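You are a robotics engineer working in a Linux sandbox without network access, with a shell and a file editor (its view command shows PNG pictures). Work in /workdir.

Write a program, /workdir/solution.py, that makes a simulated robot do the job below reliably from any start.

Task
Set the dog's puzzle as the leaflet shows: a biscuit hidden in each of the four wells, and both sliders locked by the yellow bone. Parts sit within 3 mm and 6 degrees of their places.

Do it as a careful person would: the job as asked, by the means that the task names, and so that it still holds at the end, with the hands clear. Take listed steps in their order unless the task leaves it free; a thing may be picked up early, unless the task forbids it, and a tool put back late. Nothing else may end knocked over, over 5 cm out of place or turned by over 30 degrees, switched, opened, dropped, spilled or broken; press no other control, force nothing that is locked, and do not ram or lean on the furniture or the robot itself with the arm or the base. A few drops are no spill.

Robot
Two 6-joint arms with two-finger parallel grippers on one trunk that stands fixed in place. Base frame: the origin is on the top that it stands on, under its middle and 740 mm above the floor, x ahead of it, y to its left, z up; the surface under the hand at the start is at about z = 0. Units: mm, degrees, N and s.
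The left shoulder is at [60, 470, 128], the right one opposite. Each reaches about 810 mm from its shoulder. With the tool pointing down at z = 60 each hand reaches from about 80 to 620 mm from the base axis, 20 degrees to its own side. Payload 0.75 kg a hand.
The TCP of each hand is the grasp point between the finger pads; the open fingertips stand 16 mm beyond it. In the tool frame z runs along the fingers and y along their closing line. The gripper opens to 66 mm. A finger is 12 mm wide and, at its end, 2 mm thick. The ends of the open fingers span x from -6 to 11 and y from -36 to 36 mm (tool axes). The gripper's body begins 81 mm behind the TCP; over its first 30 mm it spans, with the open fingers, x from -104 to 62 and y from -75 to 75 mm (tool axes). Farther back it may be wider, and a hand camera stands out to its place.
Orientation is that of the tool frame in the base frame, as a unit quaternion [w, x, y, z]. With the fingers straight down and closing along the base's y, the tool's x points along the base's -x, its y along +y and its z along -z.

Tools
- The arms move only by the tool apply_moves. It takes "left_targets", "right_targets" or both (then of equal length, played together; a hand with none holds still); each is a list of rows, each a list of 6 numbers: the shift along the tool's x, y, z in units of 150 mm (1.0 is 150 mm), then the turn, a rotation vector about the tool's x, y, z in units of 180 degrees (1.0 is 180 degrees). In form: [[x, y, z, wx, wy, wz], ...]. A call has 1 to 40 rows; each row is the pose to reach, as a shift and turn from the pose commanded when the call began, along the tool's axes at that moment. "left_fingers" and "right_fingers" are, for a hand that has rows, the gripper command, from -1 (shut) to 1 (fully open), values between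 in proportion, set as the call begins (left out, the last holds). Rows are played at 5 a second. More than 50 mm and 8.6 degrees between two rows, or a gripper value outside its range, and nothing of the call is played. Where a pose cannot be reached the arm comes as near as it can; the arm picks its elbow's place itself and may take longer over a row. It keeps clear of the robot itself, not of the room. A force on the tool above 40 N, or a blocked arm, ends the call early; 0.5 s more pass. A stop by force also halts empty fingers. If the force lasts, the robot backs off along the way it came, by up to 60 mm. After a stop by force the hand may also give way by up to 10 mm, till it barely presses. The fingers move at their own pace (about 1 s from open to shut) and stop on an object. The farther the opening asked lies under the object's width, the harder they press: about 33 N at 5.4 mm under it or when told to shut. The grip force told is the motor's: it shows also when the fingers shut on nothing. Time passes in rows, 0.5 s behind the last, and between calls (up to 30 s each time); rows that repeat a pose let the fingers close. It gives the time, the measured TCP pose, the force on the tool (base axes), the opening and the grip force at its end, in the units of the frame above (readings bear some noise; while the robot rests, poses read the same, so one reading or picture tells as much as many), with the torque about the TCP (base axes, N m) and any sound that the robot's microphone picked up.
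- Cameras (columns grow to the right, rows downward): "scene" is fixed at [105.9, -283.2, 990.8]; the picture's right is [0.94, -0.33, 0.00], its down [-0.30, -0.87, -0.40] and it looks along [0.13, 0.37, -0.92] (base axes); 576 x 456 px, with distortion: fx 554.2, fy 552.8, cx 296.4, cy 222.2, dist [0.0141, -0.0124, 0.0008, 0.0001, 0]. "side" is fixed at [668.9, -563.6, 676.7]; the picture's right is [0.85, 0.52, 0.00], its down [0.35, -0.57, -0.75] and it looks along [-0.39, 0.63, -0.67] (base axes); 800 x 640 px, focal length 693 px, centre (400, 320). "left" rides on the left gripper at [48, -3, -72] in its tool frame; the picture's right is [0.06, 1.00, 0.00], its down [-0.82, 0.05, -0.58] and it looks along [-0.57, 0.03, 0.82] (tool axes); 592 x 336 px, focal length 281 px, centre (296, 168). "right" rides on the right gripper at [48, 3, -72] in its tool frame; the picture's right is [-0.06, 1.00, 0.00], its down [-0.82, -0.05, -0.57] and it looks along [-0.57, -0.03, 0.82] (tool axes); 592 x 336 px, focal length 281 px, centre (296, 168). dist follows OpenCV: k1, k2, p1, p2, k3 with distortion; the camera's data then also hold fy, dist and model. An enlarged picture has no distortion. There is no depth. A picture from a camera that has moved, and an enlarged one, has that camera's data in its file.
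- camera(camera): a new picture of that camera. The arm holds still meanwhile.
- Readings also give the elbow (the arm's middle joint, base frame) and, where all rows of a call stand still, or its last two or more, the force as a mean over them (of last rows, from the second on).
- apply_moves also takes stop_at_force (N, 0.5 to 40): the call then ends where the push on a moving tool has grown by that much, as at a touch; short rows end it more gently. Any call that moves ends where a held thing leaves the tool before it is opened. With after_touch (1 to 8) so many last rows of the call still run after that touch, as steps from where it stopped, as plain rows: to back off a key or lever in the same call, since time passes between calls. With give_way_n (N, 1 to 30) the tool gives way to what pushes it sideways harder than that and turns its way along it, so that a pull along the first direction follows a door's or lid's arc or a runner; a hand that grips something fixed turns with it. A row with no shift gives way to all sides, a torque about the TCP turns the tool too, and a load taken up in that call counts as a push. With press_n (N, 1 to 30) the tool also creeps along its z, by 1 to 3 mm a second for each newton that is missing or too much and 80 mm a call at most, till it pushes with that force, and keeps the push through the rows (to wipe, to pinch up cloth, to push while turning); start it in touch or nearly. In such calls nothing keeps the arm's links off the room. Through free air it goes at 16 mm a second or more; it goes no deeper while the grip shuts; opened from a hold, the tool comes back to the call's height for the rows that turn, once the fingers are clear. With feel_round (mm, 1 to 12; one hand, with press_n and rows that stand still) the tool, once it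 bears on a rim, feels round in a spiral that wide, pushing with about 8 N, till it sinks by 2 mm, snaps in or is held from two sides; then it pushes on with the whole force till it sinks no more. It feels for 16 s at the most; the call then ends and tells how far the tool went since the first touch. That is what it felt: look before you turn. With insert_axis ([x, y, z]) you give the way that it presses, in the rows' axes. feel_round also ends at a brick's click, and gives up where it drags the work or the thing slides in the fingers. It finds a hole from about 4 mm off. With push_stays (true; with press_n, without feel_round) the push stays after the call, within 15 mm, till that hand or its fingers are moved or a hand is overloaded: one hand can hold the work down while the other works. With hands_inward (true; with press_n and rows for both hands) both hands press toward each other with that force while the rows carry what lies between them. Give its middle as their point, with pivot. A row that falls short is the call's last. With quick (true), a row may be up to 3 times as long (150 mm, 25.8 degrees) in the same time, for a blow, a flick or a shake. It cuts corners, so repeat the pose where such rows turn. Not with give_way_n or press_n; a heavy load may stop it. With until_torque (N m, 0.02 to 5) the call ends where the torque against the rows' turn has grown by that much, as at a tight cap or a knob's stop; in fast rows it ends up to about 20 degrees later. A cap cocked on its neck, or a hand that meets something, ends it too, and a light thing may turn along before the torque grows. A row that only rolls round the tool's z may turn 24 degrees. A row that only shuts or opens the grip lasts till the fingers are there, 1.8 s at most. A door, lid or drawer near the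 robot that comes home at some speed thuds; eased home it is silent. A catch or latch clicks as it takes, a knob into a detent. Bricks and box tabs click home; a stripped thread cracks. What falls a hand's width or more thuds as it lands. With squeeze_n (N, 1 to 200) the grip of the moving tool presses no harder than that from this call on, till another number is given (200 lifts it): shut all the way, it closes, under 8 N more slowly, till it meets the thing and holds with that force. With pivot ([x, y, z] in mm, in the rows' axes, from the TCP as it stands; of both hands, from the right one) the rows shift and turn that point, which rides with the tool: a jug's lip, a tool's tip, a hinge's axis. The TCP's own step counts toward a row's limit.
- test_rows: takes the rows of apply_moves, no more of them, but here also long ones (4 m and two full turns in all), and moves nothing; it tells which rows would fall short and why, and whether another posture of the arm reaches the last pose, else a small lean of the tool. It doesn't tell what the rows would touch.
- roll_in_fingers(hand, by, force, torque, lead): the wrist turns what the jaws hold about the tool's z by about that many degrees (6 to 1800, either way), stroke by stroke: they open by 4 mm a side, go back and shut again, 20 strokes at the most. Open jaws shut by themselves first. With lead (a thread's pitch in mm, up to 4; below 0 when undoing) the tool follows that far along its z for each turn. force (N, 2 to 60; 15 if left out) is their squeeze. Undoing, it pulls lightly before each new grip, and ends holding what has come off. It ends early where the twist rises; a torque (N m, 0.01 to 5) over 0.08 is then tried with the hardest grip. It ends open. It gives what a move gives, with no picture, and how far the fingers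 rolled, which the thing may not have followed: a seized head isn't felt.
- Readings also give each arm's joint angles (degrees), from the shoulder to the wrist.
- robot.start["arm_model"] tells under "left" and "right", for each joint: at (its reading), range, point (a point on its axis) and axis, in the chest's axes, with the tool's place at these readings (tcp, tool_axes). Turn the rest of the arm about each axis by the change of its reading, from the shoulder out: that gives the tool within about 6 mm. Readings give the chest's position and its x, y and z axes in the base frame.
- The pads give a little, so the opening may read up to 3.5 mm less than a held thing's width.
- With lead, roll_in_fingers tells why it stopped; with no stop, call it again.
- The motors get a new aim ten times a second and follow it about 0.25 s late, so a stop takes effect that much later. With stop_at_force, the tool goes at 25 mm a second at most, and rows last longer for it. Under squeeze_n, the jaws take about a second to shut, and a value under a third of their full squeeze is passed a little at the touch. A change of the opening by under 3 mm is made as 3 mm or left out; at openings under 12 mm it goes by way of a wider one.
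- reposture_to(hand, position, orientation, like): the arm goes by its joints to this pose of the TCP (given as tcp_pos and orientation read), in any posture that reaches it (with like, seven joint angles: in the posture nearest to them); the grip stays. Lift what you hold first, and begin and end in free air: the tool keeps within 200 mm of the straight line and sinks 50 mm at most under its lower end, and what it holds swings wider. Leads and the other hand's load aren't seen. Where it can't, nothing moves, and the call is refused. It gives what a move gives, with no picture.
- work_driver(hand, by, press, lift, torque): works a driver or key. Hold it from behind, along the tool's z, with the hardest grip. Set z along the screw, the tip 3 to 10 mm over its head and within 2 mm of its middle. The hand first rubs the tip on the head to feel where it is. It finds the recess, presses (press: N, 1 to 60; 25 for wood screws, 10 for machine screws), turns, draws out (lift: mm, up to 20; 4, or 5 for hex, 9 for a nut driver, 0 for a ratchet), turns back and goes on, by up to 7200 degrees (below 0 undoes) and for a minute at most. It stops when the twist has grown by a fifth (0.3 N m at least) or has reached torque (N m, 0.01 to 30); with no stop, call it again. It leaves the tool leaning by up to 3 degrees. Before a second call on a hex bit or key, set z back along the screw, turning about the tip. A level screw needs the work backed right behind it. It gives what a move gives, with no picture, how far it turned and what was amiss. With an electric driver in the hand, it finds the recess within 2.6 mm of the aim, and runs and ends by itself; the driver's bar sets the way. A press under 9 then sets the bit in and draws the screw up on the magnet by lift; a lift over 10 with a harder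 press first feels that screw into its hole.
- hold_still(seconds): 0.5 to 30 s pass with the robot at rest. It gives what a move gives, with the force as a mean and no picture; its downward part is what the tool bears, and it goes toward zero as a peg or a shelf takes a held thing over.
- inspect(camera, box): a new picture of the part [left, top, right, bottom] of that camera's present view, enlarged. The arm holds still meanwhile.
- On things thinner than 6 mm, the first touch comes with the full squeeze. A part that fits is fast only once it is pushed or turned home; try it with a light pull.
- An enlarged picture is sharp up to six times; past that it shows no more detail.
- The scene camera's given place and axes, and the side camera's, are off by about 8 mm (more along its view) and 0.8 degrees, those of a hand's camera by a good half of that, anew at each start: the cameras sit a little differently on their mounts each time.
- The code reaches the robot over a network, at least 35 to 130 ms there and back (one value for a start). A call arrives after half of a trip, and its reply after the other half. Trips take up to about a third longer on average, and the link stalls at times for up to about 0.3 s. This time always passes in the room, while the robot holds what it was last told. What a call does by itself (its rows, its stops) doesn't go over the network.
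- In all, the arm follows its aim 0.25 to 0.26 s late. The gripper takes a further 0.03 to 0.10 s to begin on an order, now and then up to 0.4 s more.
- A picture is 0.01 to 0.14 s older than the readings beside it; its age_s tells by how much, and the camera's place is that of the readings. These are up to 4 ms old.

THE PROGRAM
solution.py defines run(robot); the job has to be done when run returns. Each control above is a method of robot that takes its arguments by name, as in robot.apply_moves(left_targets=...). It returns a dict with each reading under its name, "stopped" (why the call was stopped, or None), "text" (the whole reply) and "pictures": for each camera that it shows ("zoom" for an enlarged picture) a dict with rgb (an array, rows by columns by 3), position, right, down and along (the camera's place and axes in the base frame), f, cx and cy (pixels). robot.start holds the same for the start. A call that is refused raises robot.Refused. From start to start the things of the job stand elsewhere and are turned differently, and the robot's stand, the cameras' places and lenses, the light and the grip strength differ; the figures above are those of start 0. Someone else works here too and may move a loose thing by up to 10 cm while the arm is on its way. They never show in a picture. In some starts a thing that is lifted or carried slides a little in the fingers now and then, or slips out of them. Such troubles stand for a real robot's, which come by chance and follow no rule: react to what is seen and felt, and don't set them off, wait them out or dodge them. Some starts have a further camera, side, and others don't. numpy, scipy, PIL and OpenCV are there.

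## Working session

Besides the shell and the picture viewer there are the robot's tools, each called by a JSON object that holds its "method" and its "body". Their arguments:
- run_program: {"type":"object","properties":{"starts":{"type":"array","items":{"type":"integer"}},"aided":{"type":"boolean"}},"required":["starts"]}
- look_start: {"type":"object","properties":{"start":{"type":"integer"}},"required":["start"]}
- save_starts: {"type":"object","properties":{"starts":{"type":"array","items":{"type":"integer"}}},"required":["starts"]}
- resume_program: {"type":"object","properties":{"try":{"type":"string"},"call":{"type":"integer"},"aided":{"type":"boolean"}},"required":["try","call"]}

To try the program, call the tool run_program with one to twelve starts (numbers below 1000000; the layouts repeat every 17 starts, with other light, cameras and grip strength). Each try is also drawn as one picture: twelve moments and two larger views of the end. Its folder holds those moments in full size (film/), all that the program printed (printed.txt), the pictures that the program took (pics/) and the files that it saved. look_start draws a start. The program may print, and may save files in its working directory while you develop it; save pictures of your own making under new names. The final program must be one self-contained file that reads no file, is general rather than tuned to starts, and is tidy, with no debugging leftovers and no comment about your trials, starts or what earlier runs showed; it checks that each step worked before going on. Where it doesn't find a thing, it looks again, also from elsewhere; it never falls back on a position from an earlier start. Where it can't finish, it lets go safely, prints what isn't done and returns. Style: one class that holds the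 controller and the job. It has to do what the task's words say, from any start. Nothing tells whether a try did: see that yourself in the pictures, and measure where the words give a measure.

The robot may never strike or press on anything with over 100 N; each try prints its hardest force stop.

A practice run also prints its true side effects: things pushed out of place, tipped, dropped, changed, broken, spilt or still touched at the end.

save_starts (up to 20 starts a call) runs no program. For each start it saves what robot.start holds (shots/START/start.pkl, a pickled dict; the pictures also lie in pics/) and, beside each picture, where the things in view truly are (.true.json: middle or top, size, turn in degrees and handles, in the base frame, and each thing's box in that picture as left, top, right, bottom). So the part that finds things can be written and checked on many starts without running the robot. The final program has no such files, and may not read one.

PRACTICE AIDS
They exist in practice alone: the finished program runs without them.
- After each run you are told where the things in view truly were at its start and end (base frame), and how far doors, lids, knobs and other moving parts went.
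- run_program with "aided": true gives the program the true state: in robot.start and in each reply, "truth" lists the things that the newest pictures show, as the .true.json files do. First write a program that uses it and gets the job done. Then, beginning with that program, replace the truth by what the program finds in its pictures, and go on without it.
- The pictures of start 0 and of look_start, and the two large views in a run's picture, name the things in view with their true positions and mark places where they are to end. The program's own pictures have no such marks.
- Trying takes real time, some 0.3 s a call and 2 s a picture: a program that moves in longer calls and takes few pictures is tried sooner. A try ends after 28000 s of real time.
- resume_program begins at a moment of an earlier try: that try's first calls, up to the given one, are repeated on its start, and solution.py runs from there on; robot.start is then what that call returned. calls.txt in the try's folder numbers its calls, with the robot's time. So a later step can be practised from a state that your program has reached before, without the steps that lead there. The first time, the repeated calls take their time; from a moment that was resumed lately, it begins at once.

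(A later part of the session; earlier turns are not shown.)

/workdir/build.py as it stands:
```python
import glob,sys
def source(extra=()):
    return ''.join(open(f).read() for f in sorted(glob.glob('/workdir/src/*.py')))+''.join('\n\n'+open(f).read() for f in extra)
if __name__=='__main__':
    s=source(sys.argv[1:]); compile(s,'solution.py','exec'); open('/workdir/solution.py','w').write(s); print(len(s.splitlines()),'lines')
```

```bash
cd /workdir && cat src/c_vision.py
```

```text
# ---------------------------------------------------------------- pictures

def table_colour(picture):
    rgb = picture['rgb'].astype(np.float32)
    _, saturation, value = cv2.split(cv2.cvtColor(rgb / 255, cv2.COLOR_RGB2HSV))
    grey = (saturation < 0.3) & (value > 0.3) & (value < 0.75)
    return np.median(rgb[grey], 0) if grey.sum() > 500 else np.full(3, 135.0, np.float32)


def camera_pose(picture):
    return pose_of_axes(picture['position'], [picture['right'], picture['down'], picture['along']])


def view_of(picture, table, frame):
    """A picture with the table's colour scaled to (1, 1, 1), taken by a camera at frame."""
    rgb = cv2.GaussianBlur(picture['rgb'].astype(np.float32), (0, 0), 0.7) / table
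    hue, saturation, value = cv2.split(cv2.cvtColor(rgb, cv2.COLOR_RGB2HSV))
    return Record(rgb=rgb, hue=np.where(hue > 300, hue - 360, hue), saturation=saturation, value=value, frame=frame,
                  f=picture['f'], centre=np.array([picture['cx'], picture['cy']]) - 0.5,
                  hidden=np.zeros(value.shape, np.uint8))


def project(view, frame, points):
    local = transform(inverse(view.frame) @ frame, points)
    return view.centre + view.f * local[..., :2] / np.maximum(local[..., 2:], 1.0)


def on_plane(view, pixel, height):
    ray = view.frame[:3, :3] @ np.r_[(pixel - view.centre) / view.f, 1]
    return view.frame[:3, 3] + ray * (height - view.frame[2, 3]) / min(ray[2], -0.05)


def sample(image, pixels, outside=0):
    pixels = np.clip(pixels, -100, 5000).astype(np.float32)
    flat = pixels if pixels.ndim == 3 else pixels[None]
    values = cv2.remap(image, flat, None, cv2.INTER_LINEAR, borderMode=cv2.BORDER_CONSTANT, borderValue=(outside,) * 3)
    return values if pixels.ndim == 3 else values[0]


def silhouette(view, frame, solids, corner=(0, 0), shape=None):
    mask = np.zeros(shape or view.value.shape, np.uint8)
    for solid in solids:
        pixels = np.clip(project(view, frame, solid) - corner, -5000, 5000)
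        cv2.fillConvexPoly(mask, cv2.convexHull((pixels * 8).astype(np.int32)), 1, cv2.LINE_8, 3)
    return mask


def grown(mask, pixels):
    return cv2.dilate(mask.astype(np.uint8), cv2.getStructuringElement(cv2.MORPH_ELLIPSE, (2 * pixels + 1,) * 2))


def robot_pixels(view):
    """Broad dark and grey patches, and what is known to be hidden."""
    dark = ((view.value < 0.5) & (view.saturation < 0.35)).astype(np.uint8)
    return view.hidden | cv2.morphologyEx(dark, cv2.MORPH_OPEN, np.ones((5, 5), np.uint8))


def colour_mask(view, kind):
    return (view.hue > kind.hue[0]) & (view.hue < kind.hue[1]) & (view.saturation > kind.palest) & (view.value > 0.2)


def wood_mask(view):
    return (view.hue > 17) & (view.hue < 42) & (view.saturation > 0.3) & (view.value > 0.2)


# ---------------------------------------------------------------- fitting shapes to edges

def edge_offsets(image, pixels, normals, reach, polar, least):
    """How far along each normal the nearest strong edge lies, and whether there is one."""
    steps = np.arange(-reach - 1, reach + 1.01, 0.5)
    line = pixels[:, None] + normals[:, None] * steps[:, None]
    aside = (normals[:, ::-1] * (1.2, -1.2))[:, None]
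    profile = sum(sample(image, line + side * aside, np.nan) for side in (-1, 0, 1)) / 3
    slope = np.nan_to_num(profile[:, 2:] - profile[:, :-2]).reshape(len(pixels), len(steps) - 2, -1)
    strength = np.linalg.norm(slope, axis=2) * (slope.sum(2) * np.reshape(polar, (-1, 1)) >= 0)
    before, middle, after = strength[:, :-2], strength[:, 1:-1], strength[:, 2:]
    score = middle * (middle >= before) * (middle >= after) * np.exp(-0.8 * (steps[2:-2] / reach) ** 2)
    rows, best = np.arange(len(pixels)), score.argmax(1)
    a, b, c = before[rows, best], middle[rows, best], after[rows, best]
    fine = np.clip(0.5 * (a - c) / np.minimum(a - 2 * b + c, -1e-6), -1, 1)
    return steps[2:-2][best] + 0.5 * fine, (score.max(1) > 0) & (b > least)


def edge_outline(view, frame, edges):
    points = edges[:, :3]
    pixels = project(view, frame, points)
    normals = unit(project(view, frame, points + 0.1 * edges[:, 3:6]) - pixels)[:, ::-1] * (1, -1)
    side = ((project(view, frame, points + 0.1 * edges[:, 6:9]) - pixels) * normals).sum(1)
    return points, pixels, normals * np.sign(side)[:, None], edges[:, 9]


def solid_outline(view, frame, solids):
    """Points on the outline of a union of convex solids, with normals that point into it."""
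    hulls = []
    for solid in solids:
        pixels = project(view, frame, solid)
        ring = cv2.convexHull(pixels.astype(np.float32), returnPoints=False)[:, 0]
        sides = np.roll(pixels[ring], -1, 0) - pixels[ring]
        hulls.append((solid[ring], pixels[ring], np.linalg.norm(sides, axis=1), unit(sides)[:, ::-1] * (-1, 1)))
    spacing = max(2.0, max(hull[2].sum() for hull in hulls) / 160)
    points, normals = [], []
    for corners, _, lengths, inward in hulls:
        run = np.r_[0, np.cumsum(lengths)]
        at = np.arange(spacing / 2, run[-1], spacing)
        side = np.searchsorted(run, at, 'right') - 1
        share = ((at - run[side]) / lengths[side])[:, None]
        ring = corners[side] * (1 - share) + np.roll(corners, -1, 0)[side] * share
        pixels, free = project(view, frame, ring), np.ones(len(ring), bool)
        for other, outline, _, other_inward in hulls:
            if other is not corners:
                free &= ((pixels[:, None] - outline) * other_inward).sum(2).min(1) < -0.3
        points.append(ring[free])
        normals.append(inward[side][free])
    points = np.vstack(points)
    return points, project(view, frame, points), np.vstack(normals), np.ones(len(points))


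def fit_edges(view, image, outline, start, spread, reaches, least, hidden, prior=None):
    """The pose near start whose outline lies on the image's edges; spread is how far it may stray from the prior."""
    frame, prior, firmness = start, start if prior is None else prior, np.diag(1 / np.square(spread))
    fit = Record(pose=start, share=0.0, count=0, doubt=np.diag(np.square(spread)))
    for reach in reaches:
        points, pixels, normals, polar = outline(frame)
        seen = sample(hidden, pixels, 1) == 0 if len(points) else np.zeros(0, bool)
        if seen.sum() < 8:
            return fit
        points, pixels, normals, polar = points[seen], pixels[seen], normals[seen], polar[seen]
        offsets, found = edge_offsets(image, pixels, normals, reach, polar, least)
        goals = pixels + normals * offsets[:, None]
        for _ in range(3):
            relative = inverse(view.frame) @ frame
            local = transform(relative, points)
            flat = local[:, :2] / local[:, 2:]
            misses = ((goals - view.centre - view.f * flat) * normals).sum(1)
            pull = (np.c_[normals, -(normals * flat).sum(1)] * view.f / local[:, 2:]) @ relative[:3, :3]
            jacobian = np.c_[pull, np.cross(points, pull)]
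            weighted = jacobian.T * found / (1 + (misses / max(0.6, reach / 4)) ** 2)
            doubt = np.linalg.inv(weighted @ jacobian + firmness)
            step = doubt @ (weighted @ misses + firmness @ difference(frame, prior))
            frame = frame @ pose(step[:3], step[3:])
        agree = found & (abs(misses) < 1.2)
        fit = Record(pose=frame, share=agree.mean(), count=agree.sum(), doubt=doubt)
    return fit


def spread_of(flat, height, lean, turn):
    return np.array([flat, flat, height, lean * DEG, lean * DEG, turn * DEG])


def fit_mount(view, opening):
    """The camera's true pose in the tool frame, from the outline of the fingers; view.frame is the given one."""
    edges = finger_edges(opening)
    fits = [fit_edges(view, view.rgb, lambda frame: edge_outline(view, frame, edges), pose(view.frame[:3, :3] @ shift),
                      spread_of(8, 8, 0.6, 0.6), (24, 16, 12, 9, 7, 5, 3, 2, 2), 0.06, view.hidden, pose())
            for shift in grid((0,), (-6, 0, 6), (-8, 0, 8))]
    return max(fits, key=lambda fit: fit.count)


# ---------------------------------------------------------------- the board

def in_sight(view, board, points):
    """Which points of the board's frame the board itself doesn't hide."""
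    ways = unit(transform(inverse(board), view.frame[:3, 3]) - points)
    rays = points[:, None] + ways[:, None] * np.arange(1.5, 45, 1.5)[:, None]
    return (board_height(rays[..., 0], rays[..., 1]) < rays[..., 2]).all(1)


def fit_board(view, start, spread, reaches):
    edges = BOARD_EDGES[in_sight(view, start, BOARD_EDGES[:, :3])]
    coloured = (view.saturation > 0.35) & ((view.hue < 14) | (view.hue > 60))
    return fit_edges(view, view.rgb, lambda frame: edge_outline(view, frame, edges), start, spread, reaches, 0.03,
                     grown(robot_pixels(view) | coloured, 2))


def board_guesses(view, middle, span, count=3):
    """The likeliest poses of the board within span of middle, from its pattern of cream and wood seen from above."""
    cell, half = 3.0, 50
    steps = np.arange(-half - int(span / cell), half + int(span / cell) + 1) * cell
    ground = np.c_[grid(steps, steps) + middle[:2], np.full(len(steps) ** 2, BOARD_TOP)]
    pixels = project(view, pose(), ground).reshape(len(steps), len(steps), 2)
    warmth = 1 - view.rgb[..., 2] / np.maximum(view.rgb[..., 0], 0.05)
    plain = (view.saturation < 0.3) & (view.value > 0.6)
    cream = plain * np.clip((warmth - 0.04) / 0.06, 0, 1) * np.clip((view.value - 0.85) / 0.3, 0, 1)
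    layers = np.dstack([cream, wood_mask(view), plain - cream]) * (robot_pixels(view) == 0)[..., None]
    plan = sample(layers.astype(np.float32), pixels)
    local = np.c_[grid(*[np.arange(-half, half + 1) * cell] * 2), np.zeros((2 * half + 1) ** 2)]
    found = []
    for yaw in np.arange(0, 360, 6) * DEG:
        x, y, _ = (local @ rotation(Z * yaw)).T
        height, rim = board_height(x, y), (abs(x) < 123) & (abs(y) < 110)
        pattern = np.select([height[:, None] == BOARD_TOP, height[:, None] > 0, rim[:, None]],
                            [(1, -1.5, -1), (-1.5, 2, -1.5), (-2, -0.2, 0.3)], 0.0)
        score = cv2.matchTemplate(plan, pattern.reshape(2 * half + 1, -1, 3).astype(np.float32), cv2.TM_CCORR)
        i, j = np.unravel_index(score.argmax(), score.shape)
        found.append((score[i, j], pose((middle[0] + steps[i + half], middle[1] + steps[j + half], 0), Z * yaw)))
    guesses = []
    for score, frame in sorted(found, key=lambda item: -item[0]):
        gaps = [difference(frame, other) for other in guesses]
        if score > 0 and all(np.hypot(gap[0], gap[1]) > 25 or abs(gap[5]) > 20 * DEG for gap in gaps):
            guesses.append(frame)
    return guesses[:count]


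def find_board(view, middle, span, spread):
    scale = view.f / np.linalg.norm(view.frame[:3, 3] - np.r_[middle[:2], BOARD_TOP])
    reaches = [max(2.0, min(reach * scale, 22)) for reach in (12, 9, 7, 5, 3.5, 2.5, 1.5, 1)]
    fits = [fit_board(view, guess, spread, reaches) for guess in board_guesses(view, middle, span)]
    fits = [fit for fit in fits if fit.share > 0.5 and fit.count > 80]
    return max(fits, key=lambda fit: fit.count * fit.share, default=None)


# ---------------------------------------------------------------- the leaflet

def find_leaflet(view):
    """The leaflet's pose and how well it shows: print on its face, paper against the table along its lower edges."""
    free = grown(robot_pixels(view), 3) == 0
    paper = np.minimum(view.value, 1.5) + 2.5 * (1 - view.rgb[..., 2] / np.maximum(view.rgb[..., 0], 0.05))
    paper = cv2.blur(np.where(free & (view.saturation < 0.25), paper, -100).astype(np.float32), (3, 3))
    paper[paper < 0] = np.nan
    ink = (abs(view.value - cv2.GaussianBlur(view.value, (0, 0), 2)) > 0.05) & free
    ink = np.where(free, np.clip(cv2.blur(ink.astype(np.float32), (21, 21)) * 25 - 1, -1, 1), 0).astype(np.float32)
    foot = X * np.linspace(-0.95, 0.95, 14)[:, None] * LEAFLET_HALF
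    flank = LEAFLET_TOP * np.linspace(0.05, 0.7, 6)[:, None]
    rim = np.vstack([foot, flank + X * LEAFLET_HALF, flank - X * LEAFLET_HALF])
    inward = np.vstack([np.tile(unit(LEAFLET_TOP), (14, 1)), np.tile(-X, (6, 1)), np.tile(X, (6, 1))])
    face = grid((-0.75, -0.25, 0.25, 0.75), (0.15, 0.45, 0.75)) @ np.array([X * LEAFLET_HALF, LEAFLET_TOP])

    def best_of(places, yaws, gap):
        best = (-np.inf, 0.0, places[0])
        for yaw in yaws:
            facing = places[places @ rotation(Z * yaw)[:2, 1] > 0.5 * np.linalg.norm(places, axis=1)]
            if len(facing):
                spots, turn = np.c_[facing, np.zeros(len(facing))][:, None], rotation(-Z * yaw)
                inner, outer = (sample(paper, project(view, pose(), spots + (rim + s * gap * inward) @ turn), np.nan)
                                for s in (1, -1))
                scores = np.nansum(np.clip((inner - outer) / 0.2, -1, 1), axis=1) / len(rim)
                scores += 0.4 * sample(ink, project(view, pose(), spots + face @ turn)).mean(1)
                best = max(best, (scores.max(), yaw, facing[scores.argmax()]), key=lambda item: item[0])
        return best

    _, yaw, place = best_of(grid(np.arange(-400, 750, 12), np.arange(-450, 450, 12)), np.arange(0, 360, 5) * DEG, 14)
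    score, yaw, place = best_of(place + grid(*[np.arange(-24, 25, 3)] * 2), yaw + np.arange(-5, 6) * DEG, 7)
    return Record(pose=pose((*place, 0), Z * yaw), score=score)


# ---------------------------------------------------------------- the loose parts

def colour_contrast(view, kind):
    return np.maximum(view.rgb @ np.array(kind.tint, np.float32), 0) / (0.35 + 0.65 * view.rgb.mean(2))


def without_wood(view, board):
    """The view with the board's wood and its deep shadows turned white, which leaves the more orange biscuits."""
    brown = wood_mask(view) & (grown(silhouette(view, board, [BOARD_SOLID]), 8) > 0)
    yellow, lit = cv2.blur(view.hue - 20 * view.saturation, (3, 3)), view.value > 0.5
    usual = np.clip(np.median(yellow[brown & lit]), 21.5, 26) if (brown & lit).any() else 23
    wood = brown & ((yellow > usual - 3.5) | ~lit)
    return altered(view, rgb=np.where(wood[..., None], np.float32(1), view.rgb), saturation=view.saturation * ~wood,
                   value=np.where(wood, np.float32(1), view.value))


def overlap(view, frame, kind, mask, hidden):
    """How well a part at frame accounts for the pixels of its colour, and what share of it is in sight."""
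    pixels = project(view, frame, np.vstack(kind.solids))
    low, high = np.floor(pixels.min(0)).astype(int) - 4, np.ceil(pixels.max(0)).astype(int) + 5
    if (high - low).max() > 1500:
        return 0.0, 0.0
    window = np.dstack(np.meshgrid(np.arange(low[0], high[0]), np.arange(low[1], high[1])))
    shape = silhouette(view, frame, kind.solids, low, window.shape[:2]) > 0
    free, coloured = sample(hidden, window, 1) == 0, sample(mask, window) > 0
    either = ((shape | coloured) & free).sum()
    return (shape & coloured & free).sum() / max(either, 1), (shape & free).sum() / max(shape.sum(), 1)


def fit_part(view, kind, start, spread, reach, board=None):
    """Fits a part within about reach of start; with the board's pose, by what stands out of the board.

    hug is the share of its outline with its colour inside and none outside; afloat counts the points of the outline
    that show although the board should hide them.
    """
    def outline(frame):
        rows = points, pixels, normals, _ = solid_outline(view, frame, kind.solids)
        if board is None:
            return rows
        seen = in_sight(view, board, transform(inverse(board) @ frame, points)) | (sample(mask, pixels + normals) > 0)
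        return [row[seen] for row in rows]

    hidden, mask = robot_pixels(view), colour_mask(view, kind).astype(np.uint8)
    scale = view.f / np.linalg.norm(view.frame[:3, 3] - start[:3, 3])
    reaches = [max(2.0, min(reach * scale * share, 20)) for share in (1, 0.7, 0.5, 0.3)]
    contrast, near_hidden = colour_contrast(view, kind), grown(hidden, 3)
    flat = np.minimum(contrast, 0.3) + 0.3 * cv2.GaussianBlur(mask.astype(np.float32), (0, 0), 1)
    fit = fit_edges(view, flat, outline, start, spread, reaches, 0.03, near_hidden)
    fit = fit_edges(view, contrast, outline, fit.pose, spread, (2.5, 2), 0.03, near_hidden, start)
    fit.match, fit.seen = overlap(view, fit.pose, kind, mask, grown(hidden, 2))
    points, pixels, normals, _ = outline(fit.pose)
    fit.hug = fit.afloat = 0
    if fit.count:
        inside, brink, outside = (sample(mask, pixels + depth * normals) > 0 for depth in (3.5, 0.5, -3.5))
        free = sample(near_hidden, pixels, 1) == 0
        fit.hug = (inside & ~outside & free).sum() / max(free.sum(), 1)
        if board is not None:
            sunken = ~in_sight(view, board, transform(raised(inverse(board) @ fit.pose, 3), points))
            fit.afloat = (brink & free & sunken).sum()
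    return fit


def fit_held_part(view, kind, start, spread, reach, board):
    """Fits a part over the board; the square cover also without its wall, which pales where it mirrors the board."""
    shapes = [kind]
    if kind is SQUARE_COVER:
        shapes.append(altered(kind, solids=[np.maximum(solid, (-np.inf, -np.inf, 16.5)) for solid in kind.solids]))
    return max((fit_part(view, shape, start, spread, reach, board) for shape in shapes), key=lambda fit: fit.share)


def fit_biscuit(view, board, starts, spread, reaches):
    """The best fit of a biscuit's outline by any change of colour, as it is much like the board's wood."""
    def outline(frame):
        points, pixels, normals, polar = solid_outline(view, frame, BISCUIT.solids)
        seen = in_sight(view, board, transform(raised(inverse(board) @ frame, -1), points))
        return points[seen], pixels[seen], normals[seen], 0 * polar[seen]

    hidden = grown(view.hidden, 3)
    return max((fit_edges(view, view.rgb, outline, start, spread, reaches, 0.04, hidden) for start in starts),
               key=lambda fit: fit.share * fit.count)


def fit_biscuit_in_well(view, board, well):
    """The best fit of the top of a biscuit that lies flat in a well; match is the share of it that has its colour."""
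    rim = oval_edge((0, 0, 15), 12.2, 12.2, 40, -1)

    def shown(frame, rows):
        return rows[in_sight(view, board, transform(inverse(board) @ frame, rows[:, :3]))]

    def outline(frame):
        return edge_outline(view, frame, shown(frame, rim))

    hidden = grown(view.hidden, 3)
    fit = max((fit_edges(view, view.rgb, outline, board @ well @ pose(shift), spread_of(2.5, 0.2, 0.2, 0.1), (3, 2, 2),
                         0.05, hidden) for shift in (0 * X, *turned(((2.2, 0),), count=6))), key=lambda fit: fit.count)
    fit.match = 0.0
    top = project(view, fit.pose, shown(fit.pose, turned(((10, 15), (7, 15), (4, 15)), count=12)))
    if fit.count and len(top):
        free, orange = sample(hidden, top, 1) == 0, colour_mask(without_wood(view, board), BISCUIT)
        fit.match = (sample(orange.astype(np.uint8), top) * free).sum() / max(free.sum(), 1)
    return fit


def blobs(view, kind, floor):
    """The patches of a kind's colour that are about as large as such a part, each with the place that it shows."""
    mask = (colour_mask(view, kind) & (robot_pixels(view) == 0)).astype(np.uint8)
    mask = cv2.morphologyEx(mask, cv2.MORPH_OPEN, np.ones((3, 3)))
    count, labels, stats, centres = cv2.connectedComponentsWithStats(mask)
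    found = []
    for label in range(1, count):
        place, area = on_plane(view, centres[label], floor + 0.4 * kind.height), stats[label, cv2.CC_STAT_AREA]
        distance = np.linalg.norm(view.frame[:3, 3] - place)
        if 0.2 < area / (np.pi * (kind.radius * view.f / distance) ** 2) < 4 and area >= 25 and \
                distance < 0.22 * view.f * kind.radius and -80 < place[0] < 800 and abs(place[1]) < 650:
            found.append(((labels == label).astype(np.uint8), place))
    return found


def find_parts(view, kind, sureness):
    """Fits of all parts of one kind that stand upright on the table; sureness is the spread of the table's height."""
    hidden, fits = robot_pixels(view), []
    for blob, place in blobs(view, kind, 0):
        starts = [pose((*place[:2], 0), Z * yaw) for yaw in np.arange(0, kind.period or 0.1, 15 * DEG)]
        for step in (8, 4):
            starts = sorted(starts, key=lambda frame: -overlap(view, frame, kind, blob, hidden)[0])[:4]
            starts = [pose((*shift, 0)) @ frame for frame in starts for shift in grid(*[(-step, 0, step)] * 2)]
        starts = sorted(starts, key=lambda frame: -overlap(view, frame, kind, blob, hidden)[0])
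        askew = [frame for frame in starts if abs(wrapped(heading(frame) - heading(starts[0]), np.pi)) > 0.6]
        spread = spread_of(30, sureness, 0.3, 30 if kind.period else 0.1)
        fit = max((fit_part(view, kind, frame, spread, 6) for frame in starts[:1] + askew[:1]),
                  key=lambda fit: fit.match + fit.share)
        if min(fit.match, fit.share) > 0.6 and fit.match + fit.share > 1.45 and fit.seen > 0.35:
            fits.append(fit)
    return fits


def clearance(kind, frame, board):
    """How high a part at frame is over the table or the board."""
    skin = np.vstack([np.vstack([solid, (solid + solid[::-1] * (1, 1, 0) + solid * Z) / 2]) for solid in kind.solids])
    x, y, z = transform(inverse(board) @ frame, skin * (0.92, 0.92, 1)).T
    return (z - board_height(x, y)).min()


def stray_spread(kind):
    """How far a part may be from a guess; a biscuit's outline tells little of its height."""
    return spread_of(7, 1, 2.5, 0.1) if kind is BISCUIT else spread_of(7, 7, 12, 12)


def find_stray(view, kind, board):
    """The best fit of a part that lies in any way on the table or the board, or None."""
    view = without_wood(view, board) if kind is BISCUIT else view
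    hidden, eye, fits = robot_pixels(view), view.frame[:3, 3], []
    spins = [pose(-0.35 * kind.height * Z, Z * spin) for spin in np.arange(0, kind.period or 0.1, np.pi / 2)]

    def dropped(turn, ray):
        frame = pose(eye + ray * (eye[2] - 85)) @ turn
        for _ in range(5):
            frame = pose(ray * max(0.8 * clearance(kind, frame, board), -3)) @ frame
        return frame

    for blob, place in blobs(view, kind, FLOOR / 2):
        for tip in (0, 15, 90) if kind is BISCUIT else (0, 15, 35, 60, 90, 120, 150, 180):
            starts = [dropped(pose(turn=Z * yaw) @ pose(turn=X * tip * DEG) @ spin, (place - eye) / (eye[2] - place[2]))
                      for yaw in np.arange(0, 360, 20) * DEG for spin in spins]
            starts.sort(key=lambda frame: -overlap(view, frame, kind, blob, hidden)[0])
            fits += [fit_part(view, kind, frame, stray_spread(kind), 7, board) for frame in starts[:4]]
    fits = [fit for fit in fits if fit.match > 0.7 and fit.share > 0.6 and fit.seen > 0.75
            and abs(clearance(kind, fit.pose, board)) < 9]
    return max(fits, key=lambda fit: 2 * fit.match + fit.share - 0.1 * tilt(fit.pose), default=None)
```

```bash
cd /workdir && cat src/e_control.py
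```

```text
# ---------------------------------------------------------------- the controller and the job

YAWS = np.arange(24) * 15 * DEG
LEANS = np.array([0, 10, -10, 20, -20, 30]) * DEG
SLANT, ASIDE = 7 * DEG, 4.5
CRUISE, CLEARANCE = 72.0, 20.0
PATIENCE = 10
SWEEP = grid((380, 220, 60), (-300, -130, 130, 300), (0,))


class PuzzleSetter:
    """A step that meets with a setback raises RuntimeError; the hand then lets go and the step begins anew."""

    def __init__(self, robot):
        self.robot = robot
        self.arms = [arm_of(robot.start, side) for side in ('left', 'right')]
        self.cameras = {name: Record(table=table_colour(picture), frame=camera_pose(picture))
                        for name, picture in robot.start['pictures'].items() if name in ('scene', 'side')}
        self.body = [(0, 0, 50, 60), (0, 0, 36, 400)]
        self.body += [(*arm.shoulder[:2], *size) for arm in self.arms for size in ((105, 25), (78, 190))]
        self.board = self.leaflet = None
        self.loose, self.disproved, self.places = [], [], leaflet_places()
        self.setbacks, self.shaken, self.chance = 0, False, np.random.default_rng(0)
        for arm in self.arms:
            arm.table = table_colour(robot.start['pictures'][arm.side])
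            self.take_readings(arm, robot.start)
            arm.aim = arm.joints + USUAL_LEAD.mean(0)

    @property
    def placed(self):
        return [place.part for place in self.places if place.part]

    def things(self, but=None):
        """Kind and pose of each part that lies open on the table or the board."""
        on_top = [part for part in self.placed if part.kind is not BISCUIT]
        return [(part.kind, part.pose) for part in self.loose if part is not but] + \
            [(part.kind, self.board @ part.pose) for part in on_top if part is not but]

    def missing(self, kind):
        """How many parts of a kind are not accounted for."""
        known = self.loose + self.placed + [arm.held for arm in self.arms if arm.held]
        return kind.count - sum(part.kind is kind for part in known)

    def undone(self):
        return [place for place in self.places if not done(place)]

    # ------------------------------------------------------------ moving

    def take_readings(self, arm, reply):
        arm.opening = reply[arm.side + '_width']
        self.locate(arm, pose_of_quaternion(reply[arm.side + '_tcp_pos'], reply[arm.side + '_orientation']))

    def locate(self, arm, read):
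        arm.joints = joints_of(arm, read)
        arm.tool = true_tool(arm, arm.joints, arm.errors)

    def send(self, arm, aims, **options):
        """Plays joint aims as rows."""
        steps = [step for before, aim in zip([arm.aim] + aims, aims) for step in short_steps(arm, before, aim)]
        for first in range(0, len(steps), 40):
            batch, start = steps[first:first + 40], tool_of(arm, arm.aim)
            rows = [(difference(start, tool_of(arm, aim)) / np.repeat((150, np.pi), 3)).tolist() for aim in batch]
            try:
                reply = self.robot.apply_moves(**{arm.side + '_targets': rows}, **options)
            except self.robot.Refused as refusal:
                raise RuntimeError(f'a move was refused: {refusal}') from refusal
            self.take_readings(arm, reply)
            arm.aim, arm.parked = batch[-1], False
            if reply['stopped'] or 'out of reach' in reply['text']:
                last_played = min(batch, key=lambda aim: abs(aim - arm.joints).sum())
                arm.aim, arm.halted = arm.joints.copy() if reply['stopped'] else last_played, True
                raise RuntimeError(f'the {arm.side} hand was stopped: {reply["stopped"] or "out of reach"}')

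    def restate_aim(self, arm):
        """Commands the arm's pose outright, since a stop leaves in doubt from where the rows count."""
        arm.aim = arm.joints + arm.lead.mean(0)
        tool = tool_of(arm, arm.aim)
        with suppress(self.robot.Refused):
            self.take_readings(arm, self.robot.reposture_to(
                hand=arm.side, position=tool[:3, 3].tolist(), orientation=quaternion_of(tool).tolist(),
                like=np.insert(arm.aim / DEG, 2, 0).tolist()))
        arm.halted = False

    def set_fingers(self, arm, opening, squeeze=200):
        command = float(np.clip(2 * opening / FULL_OPENING - 1, -1, 1))
        self.send(arm, [arm.aim], squeeze_n=squeeze, **{arm.side + '_fingers': command})
        for _ in range(4):
            before = arm.opening
            if abs(before - opening) < 1.5:
                break
            self.send(arm, [arm.aim])
            if abs(arm.opening - before) < 0.3:
                break

    def follow(self, arm, path, force=None):
        """Takes the joints along a path, aiming ahead by what their friction needs; force is for work in touch."""
        path, joints = np.array(path), np.arange(6)
        moving = abs(path - arm.joints).max(0) > LEAST_TURN
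        forward, before, aims, push = path[-1] > arm.joints, arm.joints, [], 0
        if force is not None:
            push = force @ jacobian_of(arm, path[-1], tool_of(arm, path[-1])[:3, 3])[:3] / STIFFNESS
            moving |= abs(push) > LEAST_TURN
        for point in path:
            forward = np.where(abs(point - before) > 0.1 * LEAST_TURN, point > before, forward)
            aims.append(np.where(moving, point + arm.lead[forward.astype(int), joints] + push, arm.aim))
            before = point
        self.send(arm, aims + aims[-1:])
        if force is None:
            change = np.clip(arm.aim - arm.joints - arm.lead[forward.astype(int), joints], -DEG, DEG) * moving
            arm.lead += change * np.where(np.array([~forward, forward]), 0.8, 0.3)
            arm.lead = np.clip(arm.lead, USUAL_LEAD - 2.5 * DEG, USUAL_LEAD + 2.5 * DEG)
            arm.lead[1] = np.maximum(arm.lead[1], arm.lead[0] + 0.5 * (USUAL_LEAD[1] - USUAL_LEAD[0]))

    def glide(self, arm, tool, pace=25.0, force=None):
        goal = joints_for(arm, tool)
        if stretch(arm, tool) > 0.992 or abs(goal[5] - arm.joints[5]) > np.pi or (abs(goal) > 174 * DEG).any():
            raise RuntimeError(f'the {arm.side} hand cannot reach that far')
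        self.follow(arm, course(arm, arm.joints, goal, pace), force)

    def settle(self, arm, tool, flat, height, point=FINGERTIP * Z):
        """Brings a point of the tool to within flat and height of its place, sparing the sticky shoulder if it can."""
        goal = transform(tool, point)
        for _ in range(8):
            here = transform(arm.tool, point)
            miss = np.r_[goal - here, rotation_vector(tool[:3, :3] @ arm.tool[:3, :3].T)]
            if near_enough(miss, flat, height):
                return
            if np.linalg.norm(miss[:3]) > 7 or np.linalg.norm(miss[3:]) > 2.5 * DEG:
                self.glide(arm, tool, 10)
                continue
            weights = np.array([1, 1, 0.6, 40, 40, 60])
            slopes = np.vstack([jacobian_of(arm, arm.joints, here) * weights[:, None], np.diag([3, 120, 15, 8, 5, 3])])
            turn = np.linalg.lstsq(slopes, np.r_[miss * weights, np.zeros(6)], rcond=None)[0]
            self.follow(arm, [arm.joints + turn / 2, arm.joints + turn])
        if np.linalg.norm(goal - transform(arm.tool, point)) > 8:
            raise RuntimeError(f'the {arm.side} hand does not get to its place')

    def room(self, tool, opening, ignore=None, load=None):
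        """By how much a gripper and its load clear everything but the ignored part, beyond what they need."""
        local = hand_points(opening)
        if load:
            rim = transform(load.grip, turned(((load.kind.radius, 0),), count=8))
            local = np.vstack([local, np.c_[rim, np.full(len(rim), 2)]])
        points = transform(tool, local[:, :3])
        posts = [(*at[:2, 3], radius, at[2, 3] + height)
                 for kind, at in self.things(ignore) for radius, height in kind.posts]
        distance = np.minimum(post_distance(points, self.body + posts), points[:, 2] + 12 * (local[:, 3] < 4))
        if self.board is not None:
            distance = np.minimum(distance, board_distance(points, self.board))
        if self.leaflet:
            distance = np.minimum(distance, leaflet_distance(points, self.leaflet.pose))
        return (distance - local[:, 3]).min()

    def lowest(self, arm, tool):
        """The height of the fingertips, or of the foot of their load."""
        points = transform(arm.held.grip, np.vstack(arm.held.kind.solids)) if arm.held else FINGERTIP * Z[None]
        return transform(tool, points)[:, 2].min()

    def rise(self, arm, height):
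        """Goes straight up till nothing of the hand or its load is lower than height."""
        lift = height - self.lowest(arm, arm.tool)
        if lift > 8:
            self.glide(arm, drawn_in(arm, raised(arm.tool, lift)), 18)

    def travel(self, arm, tool, pace=36.0):
        """Goes over everything to a pose in free air, by way of the middle of the arm's range if need be."""
        for other in self.arms:
            if other is not arm and not other.parked and arm.parked is not None:
                self.park(other)
        self.rise(arm, CRUISE)
        start, end = arm.joints, joints_for(arm, tool)
        routes = [[]]
        for lift in (25, 50, 80):
            over = [joints_for(arm, drawn_in(arm, raised(frame, lift))) for frame in (arm.tool, tool)]
            routes += [over[1:], over[:1], over]
        for radius, height, share in grid((400, 300), (150, 210), (0.5, 0.2, 0.8)):
            bearing = -(start[0] + share * (end[0] - start[0]))
            point = np.r_[arm.shoulder[:2] + radius * np.array([np.cos(bearing), np.sin(bearing)]), height]
            middle = joints_for(arm, pointing_down(point, bearing))
            routes.append([np.r_[middle[:5], joints[5]] for joints in (start, end)])
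        ends = np.array([arm.tool[:3, 3], tool[:3, 3]])
        at_ends = np.array([self.room(frame, arm.opening, load=arm.held) for frame in (arm.tool, tool)])
        best = None
        for route in routes:
            stops = [start] + route + [end]
            path = [joints for a, b in zip(stops, stops[1:]) for joints in course(arm, a, b, pace)]
            frames = [true_tool(arm, joints, arm.errors) for joints in path]
            rooms = np.array([self.room(frame, arm.opening, load=arm.held) for frame in frames])
            needs = [min(CLEARANCE, *(at_ends + 0.3 * np.linalg.norm(ends - frame[:3, 3], axis=1))) for frame in frames]
            margin = (rooms - needs).min() + 3
            if best is None or margin > best[0] + 2 or margin > 0:
                best = (margin, rooms.min(), path)
            if margin > 0:
                break
        if best[1] < min(0, *at_ends) - 4:
            raise RuntimeError(f'the {arm.side} hand finds no free way')
        self.follow(arm, best[2])

    def park(self, arm, bearing=8 * DEG):
        bearing *= np.sign(arm.shoulder[1])
        point = arm.shoulder + (200 * np.cos(bearing), 200 * np.sin(bearing), 135)
        arm.parked = None
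        self.travel(arm, pointing_down(point, bearing))
        arm.parked = True

    # ------------------------------------------------------------ looking

    def look(self, arm):
        picture = self.robot.camera(camera=arm.side)['pictures'][arm.side]
        self.locate(arm, camera_pose(picture) @ inverse(arm.given_mount))
        view = view_of(picture, arm.table, arm.tool @ arm.mount)
        view.hidden = silhouette(view, arm.tool, [finger_solid(arm.opening, side) for side in (1, -1)])
        return view

    def without(self, view, things):
        """The view with some things, each a pose and its solids, counted as hidden."""
        hidden = view.hidden.copy()
        for frame, solids in things:
            if min(transform(inverse(view.frame) @ frame, solid)[:, 2].max() for solid in solids) > 0:
                hidden |= grown(silhouette(view, frame, solids), 1)
        return altered(view, hidden=hidden)

    def on_board(self):
        return [(self.board @ part.pose, part.kind.solids) for part in self.placed if part.kind is not BISCUIT]

    def singled_out(self, view, kind, frame, but=None):
        """The view without the things that stand before a part at frame or may be mistaken for it."""
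        own, hidden = grown(silhouette(view, frame, kind.solids), 1), view.hidden.copy()
        for other, at in self.things(but):
            before = np.linalg.norm(at[:3, 3] - view.frame[:3, 3]) < np.linalg.norm(frame[:3, 3] - view.frame[:3, 3])
            if (before or other is kind) and apart(at, frame) < 120:
                shown = grown(silhouette(view, at, other.solids), 3) & colour_mask(view, other)
                hidden |= shown & (own == 0) if other is kind else shown
        view = altered(view, hidden=hidden)
        return self.without(view, [(self.board, [BOARD_SOLID])]) if kind is BISCUIT and frame[2, 3] < 4 else view

    def measure_mount(self, arm):
        """Finds how the hand's camera sits, from the outline of the fingers against the table."""
        fits = []
        for bearing in (8, -15, 30):
            self.park(arm, bearing * DEG)
            self.set_fingers(arm, FULL_OPENING)
            self.send(arm, [arm.aim] * 3)
            picture = self.robot.camera(camera=arm.side)['pictures'][arm.side]
            arm.given_mount = inverse(tool_of(arm, arm.joints)) @ camera_pose(picture)
            fits.append(fit_mount(view_of(picture, arm.table, arm.given_mount), arm.opening))
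            if fits[-1].share > 0.85:
                break
        arm.mount = inverse(max(fits, key=lambda fit: fit.share).pose) @ arm.given_mount

    def track_board(self, arm, view, search=True):
        """Updates the board's pose from a hand's view; tells whether the view shows it well enough."""
        load = [(arm.tool @ arm.held.grip, arm.held.kind.solids)] if arm.held else []
        for spread, reaches, least in ((spread_of(2, 0.7, 0.25, 1), (6, 4, 3, 2, 2), 0.8),
                                       (spread_of(8, 1, 0.3, 4), (20, 14, 9, 6, 4, 2, 2), 0.68)):
            fit = fit_board(self.without(view, load + self.on_board()), levelled(self.board), spread, reaches)
            if fit.share > least and fit.count > 50:
                break
        else:
            fit = search and find_board(self.without(view, load), self.board[:3, 3], 120, spread_of(30, 1, 0.3, 8))
            if not fit or fit.share < 0.68 or fit.count < 120:
                return False
        self.board = fit.pose
        return True

    def notice(self, view, close=True):
        """Updates the list of loose parts from a view, and gives those that it shows."""
        fixed = [(self.board, [BOARD_SOLID])] + self.on_board()
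        view = self.without(view, fixed + ([(self.leaflet.pose, [LEAFLET_SOLID])] if self.leaflet else []))
        bare = ((view.saturation < 0.14) & (robot_pixels(view) == 0)).astype(np.uint8)
        shown = []
        for kind in KINDS:
            known = [part for part in self.loose if part.kind is kind]
            disproved = [part for part in self.disproved if part.kind is kind and not close]
            for fit in find_parts(view, kind, 1 if close else 4):
                if any(apart(part.pose, fit.pose) < 15 for part in disproved):
                    continue
                part = next((part for part in known if apart(part.pose, fit.pose) < 22), None)
                if part is None:
                    part = Part(kind, fit.pose)
                    self.loose.append(part)
                part.pose = fit.pose
                shown.append(part)
            for part in known:
                if part not in shown and sample(bare, project(view, part.pose, turned(((7, 8),), count=6))).all():
                    self.forget(part)
            mine = sorted((part for part in self.loose if part.kind is kind), key=shown.__contains__)
            for part in mine[:max(0, -self.missing(kind))]:
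                self.forget(part)
        return shown

    def forget(self, part):
        self.loose = [other for other in self.loose if other is not part]

    def fixed_view(self, name):
        camera = self.cameras[name]
        return view_of(self.robot.camera(camera=name)['pictures'][name], camera.table, camera.frame)

    def survey(self, register=False):
        """Looks over the table with the arms parked; register sets the fixed cameras by the board's known pose."""
        for arm in self.arms:
            if not arm.parked:
                self.park(arm)
        for name in sorted(self.cameras, reverse=True):
            camera, view = self.cameras[name], self.fixed_view(name)
            fit = find_board(view, np.array([280.0, 0.0]), 400, spread_of(30, 15, 1, 5))
            if fit and fit.count > 250:
                gap = difference(fit.pose, self.board) if register else np.full(6, np.inf)
                if np.hypot(gap[0], gap[1]) > 50 or abs(gap[5]) > 4 * DEG:
                    self.board = levelled(fit.pose)
                view.frame = camera.frame = levelled(self.board) @ inverse(fit.pose) @ view.frame
            leaflet = find_leaflet(view)
            if leaflet.score > (0.9 * self.leaflet.score if self.leaflet else 0.65):
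                self.leaflet = leaflet
            if self.board is not None:
                self.notice(view, close=False)

    def viewpoint(self, arm, point, roll, distance=125, lean=0.0, ahead=8.0):
        """A free tool pose that brings a point into the clear part of the hand camera's view, or as near as may be."""
        bearing = np.arctan2(*(point - arm.shoulder)[1::-1])
        tool = pointing_down(point, bearing + roll, lean)
        tool = tool @ pose((ahead, 0, -distance))
        for _ in range(40):
            if within_reach(arm, tool, joints_for(arm, tool)) and stretch(arm, tool) < 0.93 and \
                    self.room(tool, FULL_OPENING) > 25:
                return tool
            tool[:3, 3] += 10 * unit(arm.shoulder + (250, 0, 80) - tool[:3, 3])
        return None

    def views_of(self, point, rolls=(0,)):
        """Yields a hand and its view of a point, from each of these sides that a hand gets to."""
        for roll in rolls:
            tools = [(arm, self.viewpoint(arm, point, roll * DEG)) for arm in self.arms]
            tools = [(arm, tool) for arm, tool in tools if tool is not None]
            if tools:
                arm, tool = min(tools, key=lambda entry: apart(entry[1], pose(point)) + 40 * entry[0].parked)
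                self.travel(arm, tool)
                self.set_fingers(arm, FULL_OPENING)
                yield arm, self.look(arm)

    def unexplained(self, view, kind):
        """The view without the leaflet and the known parts of a kind."""
        things = [(at, other.solids) for other, at in self.things() if other is kind]
        return self.without(view, things + ([(self.leaflet.pose, [LEAFLET_SOLID])] if self.leaflet else []))

    def search(self, kind):
        """Looks with the hands for the missing parts of a kind: on the board, where their colour shows, all round."""
        points = [transform(self.board, (x, y, BOARD_TOP)) for x, y in grid((-50, 50), (CHANNEL_Y, 45))]
        points += [place for name in self.cameras
                   for _, place in blobs(self.unexplained(self.fixed_view(name), kind), kind, FLOOR / 2)]
        points += list(SWEEP)
        for index, point in enumerate(points):
            if any(np.linalg.norm(point[:2] - other[:2]) < 40 for other in points[:index]):
                continue
            for arm, view in self.views_of(point, (0, 50)):
                on_board = self.track_board(arm, view, search=False)
                self.notice(view)
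                for place in self.undone():
                    if on_board and place.kind is kind is BISCUIT and not place.part and self.missing(kind):
                        at = self.sighted(view, place, place.rest)
                        place.part = None if at is None else Part(kind, at)
                fit = self.missing(kind) and find_stray(self.unexplained(view, kind), kind, self.board)
                if fit:
                    self.loose.append(Part(kind, fit.pose))
                if not self.missing(kind):
                    return
        raise LookupError(f'a {kind.name} is not to be found')

    def search_board(self):
        for point in SWEEP:
            for _, view in self.views_of(point):
                fit = find_board(view, point, 160, spread_of(30, 15, 4, 8))
                if fit and fit.share > 0.8 and fit.count > 150:
                    self.board = levelled(fit.pose)
                    return
        raise LookupError('the board is not to be found')

    def calibrate(self):
        """Finds the errors in both arms' readings by looking at the board from several sides."""
        sightings, start = [], self.board
        for arm in self.arms:
            for roll, distance, lean in ((-70, 125, 5), (0, 170, 18), (70, 125, 5), (0, 110, -5), (-30, 150, 25)):
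                if sum(other is arm for other, _, _ in sightings) >= 3:
                    break
                tool = self.viewpoint(arm, transform(self.board, BOARD_TOP * Z), roll * DEG, distance, lean * DEG, -15)
                if tool is None:
                    continue
                self.travel(arm, tool)
                fit = find_board(self.look(arm), self.board[:3, 3], 130, spread_of(30, 15, 4, 8))
                if fit and fit.share > 0.8 and fit.count > 150:
                    fit.pose = inverse(arm.tool) @ fit.pose
                    sightings.append((arm, arm.joints, fit))
                    errors, self.board = calibrated(self.arms, sightings, start)
                    for each, own in zip(self.arms, errors):
                        each.errors = own
                        self.locate(each, tool_of(each, each.joints))
        if not all(any(other is arm for other, _, _ in sightings) for arm in self.arms):
            self.board = None
            raise RuntimeError('a hand did not get to see the board')

    def prepare(self):
        for arm in self.arms:
            self.measure_mount(arm)
        self.survey()
        if self.board is None:
            self.search_board()
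        self.calibrate()
        self.survey(register=True)
```

```bash
cd /workdir && rm -rf src_v8 && cp -r src src_v8 && python3 build.py && wc -l solution.py && grep -n "truth\|pickle\|open(\|trace\|debug" solution.py; python3 -c "import ast;ast.parse(open('solution.py').read());print('ok')"; tail -5 solution.py; cat dev/fin.py
```

```text
1783 lines
1783 solution.py
ok
    return Record(arm=arm, part=part, place=place, yaw=YAWS[i], lean=LEANS[j], cost=costs.min())


def run(robot):
    PuzzleSetter(robot).run()
import glob,re,sys,numpy as np
for d in sorted(glob.glob(f'/workdir/runs/{sys.argv[1]}_start*'),key=lambda d:int(d.split('start')[-1])):
    L=open(d+'/trace.txt').read().splitlines()
    vec=lambda l:[np.array(v.split(),float) for v in re.findall(r'\[(.*?)\]',l)]
    B=next(l for l in L if 'BISC' in l); F=next(l for l in L if 'FINAL' in l)
    print(d.split('/')[-1],'centres',sum('centre from' in l for l in L),'bisc',' '.join('%.1f'%np.hypot(*v[:2]) if np.hypot(*v[:2])<20 else ' ? ' for v in vec(B)),'| parts',' '.join('%.1f'%np.linalg.norm(v) for v in vec(F)),'tilt',max(map(int,re.findall(r'tilt (\d+)',F))),'yaw',max(abs(int(x)) for x in re.findall(r'yaw (\S+)',F)))
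    for l in L:
        if any(k in l for k in ('SETBACK','STOPPED','SHORT','REFUSED','stray','search')) and 'another grip' not in l and 'where it was' not in l: print('   ',l[:230])
```

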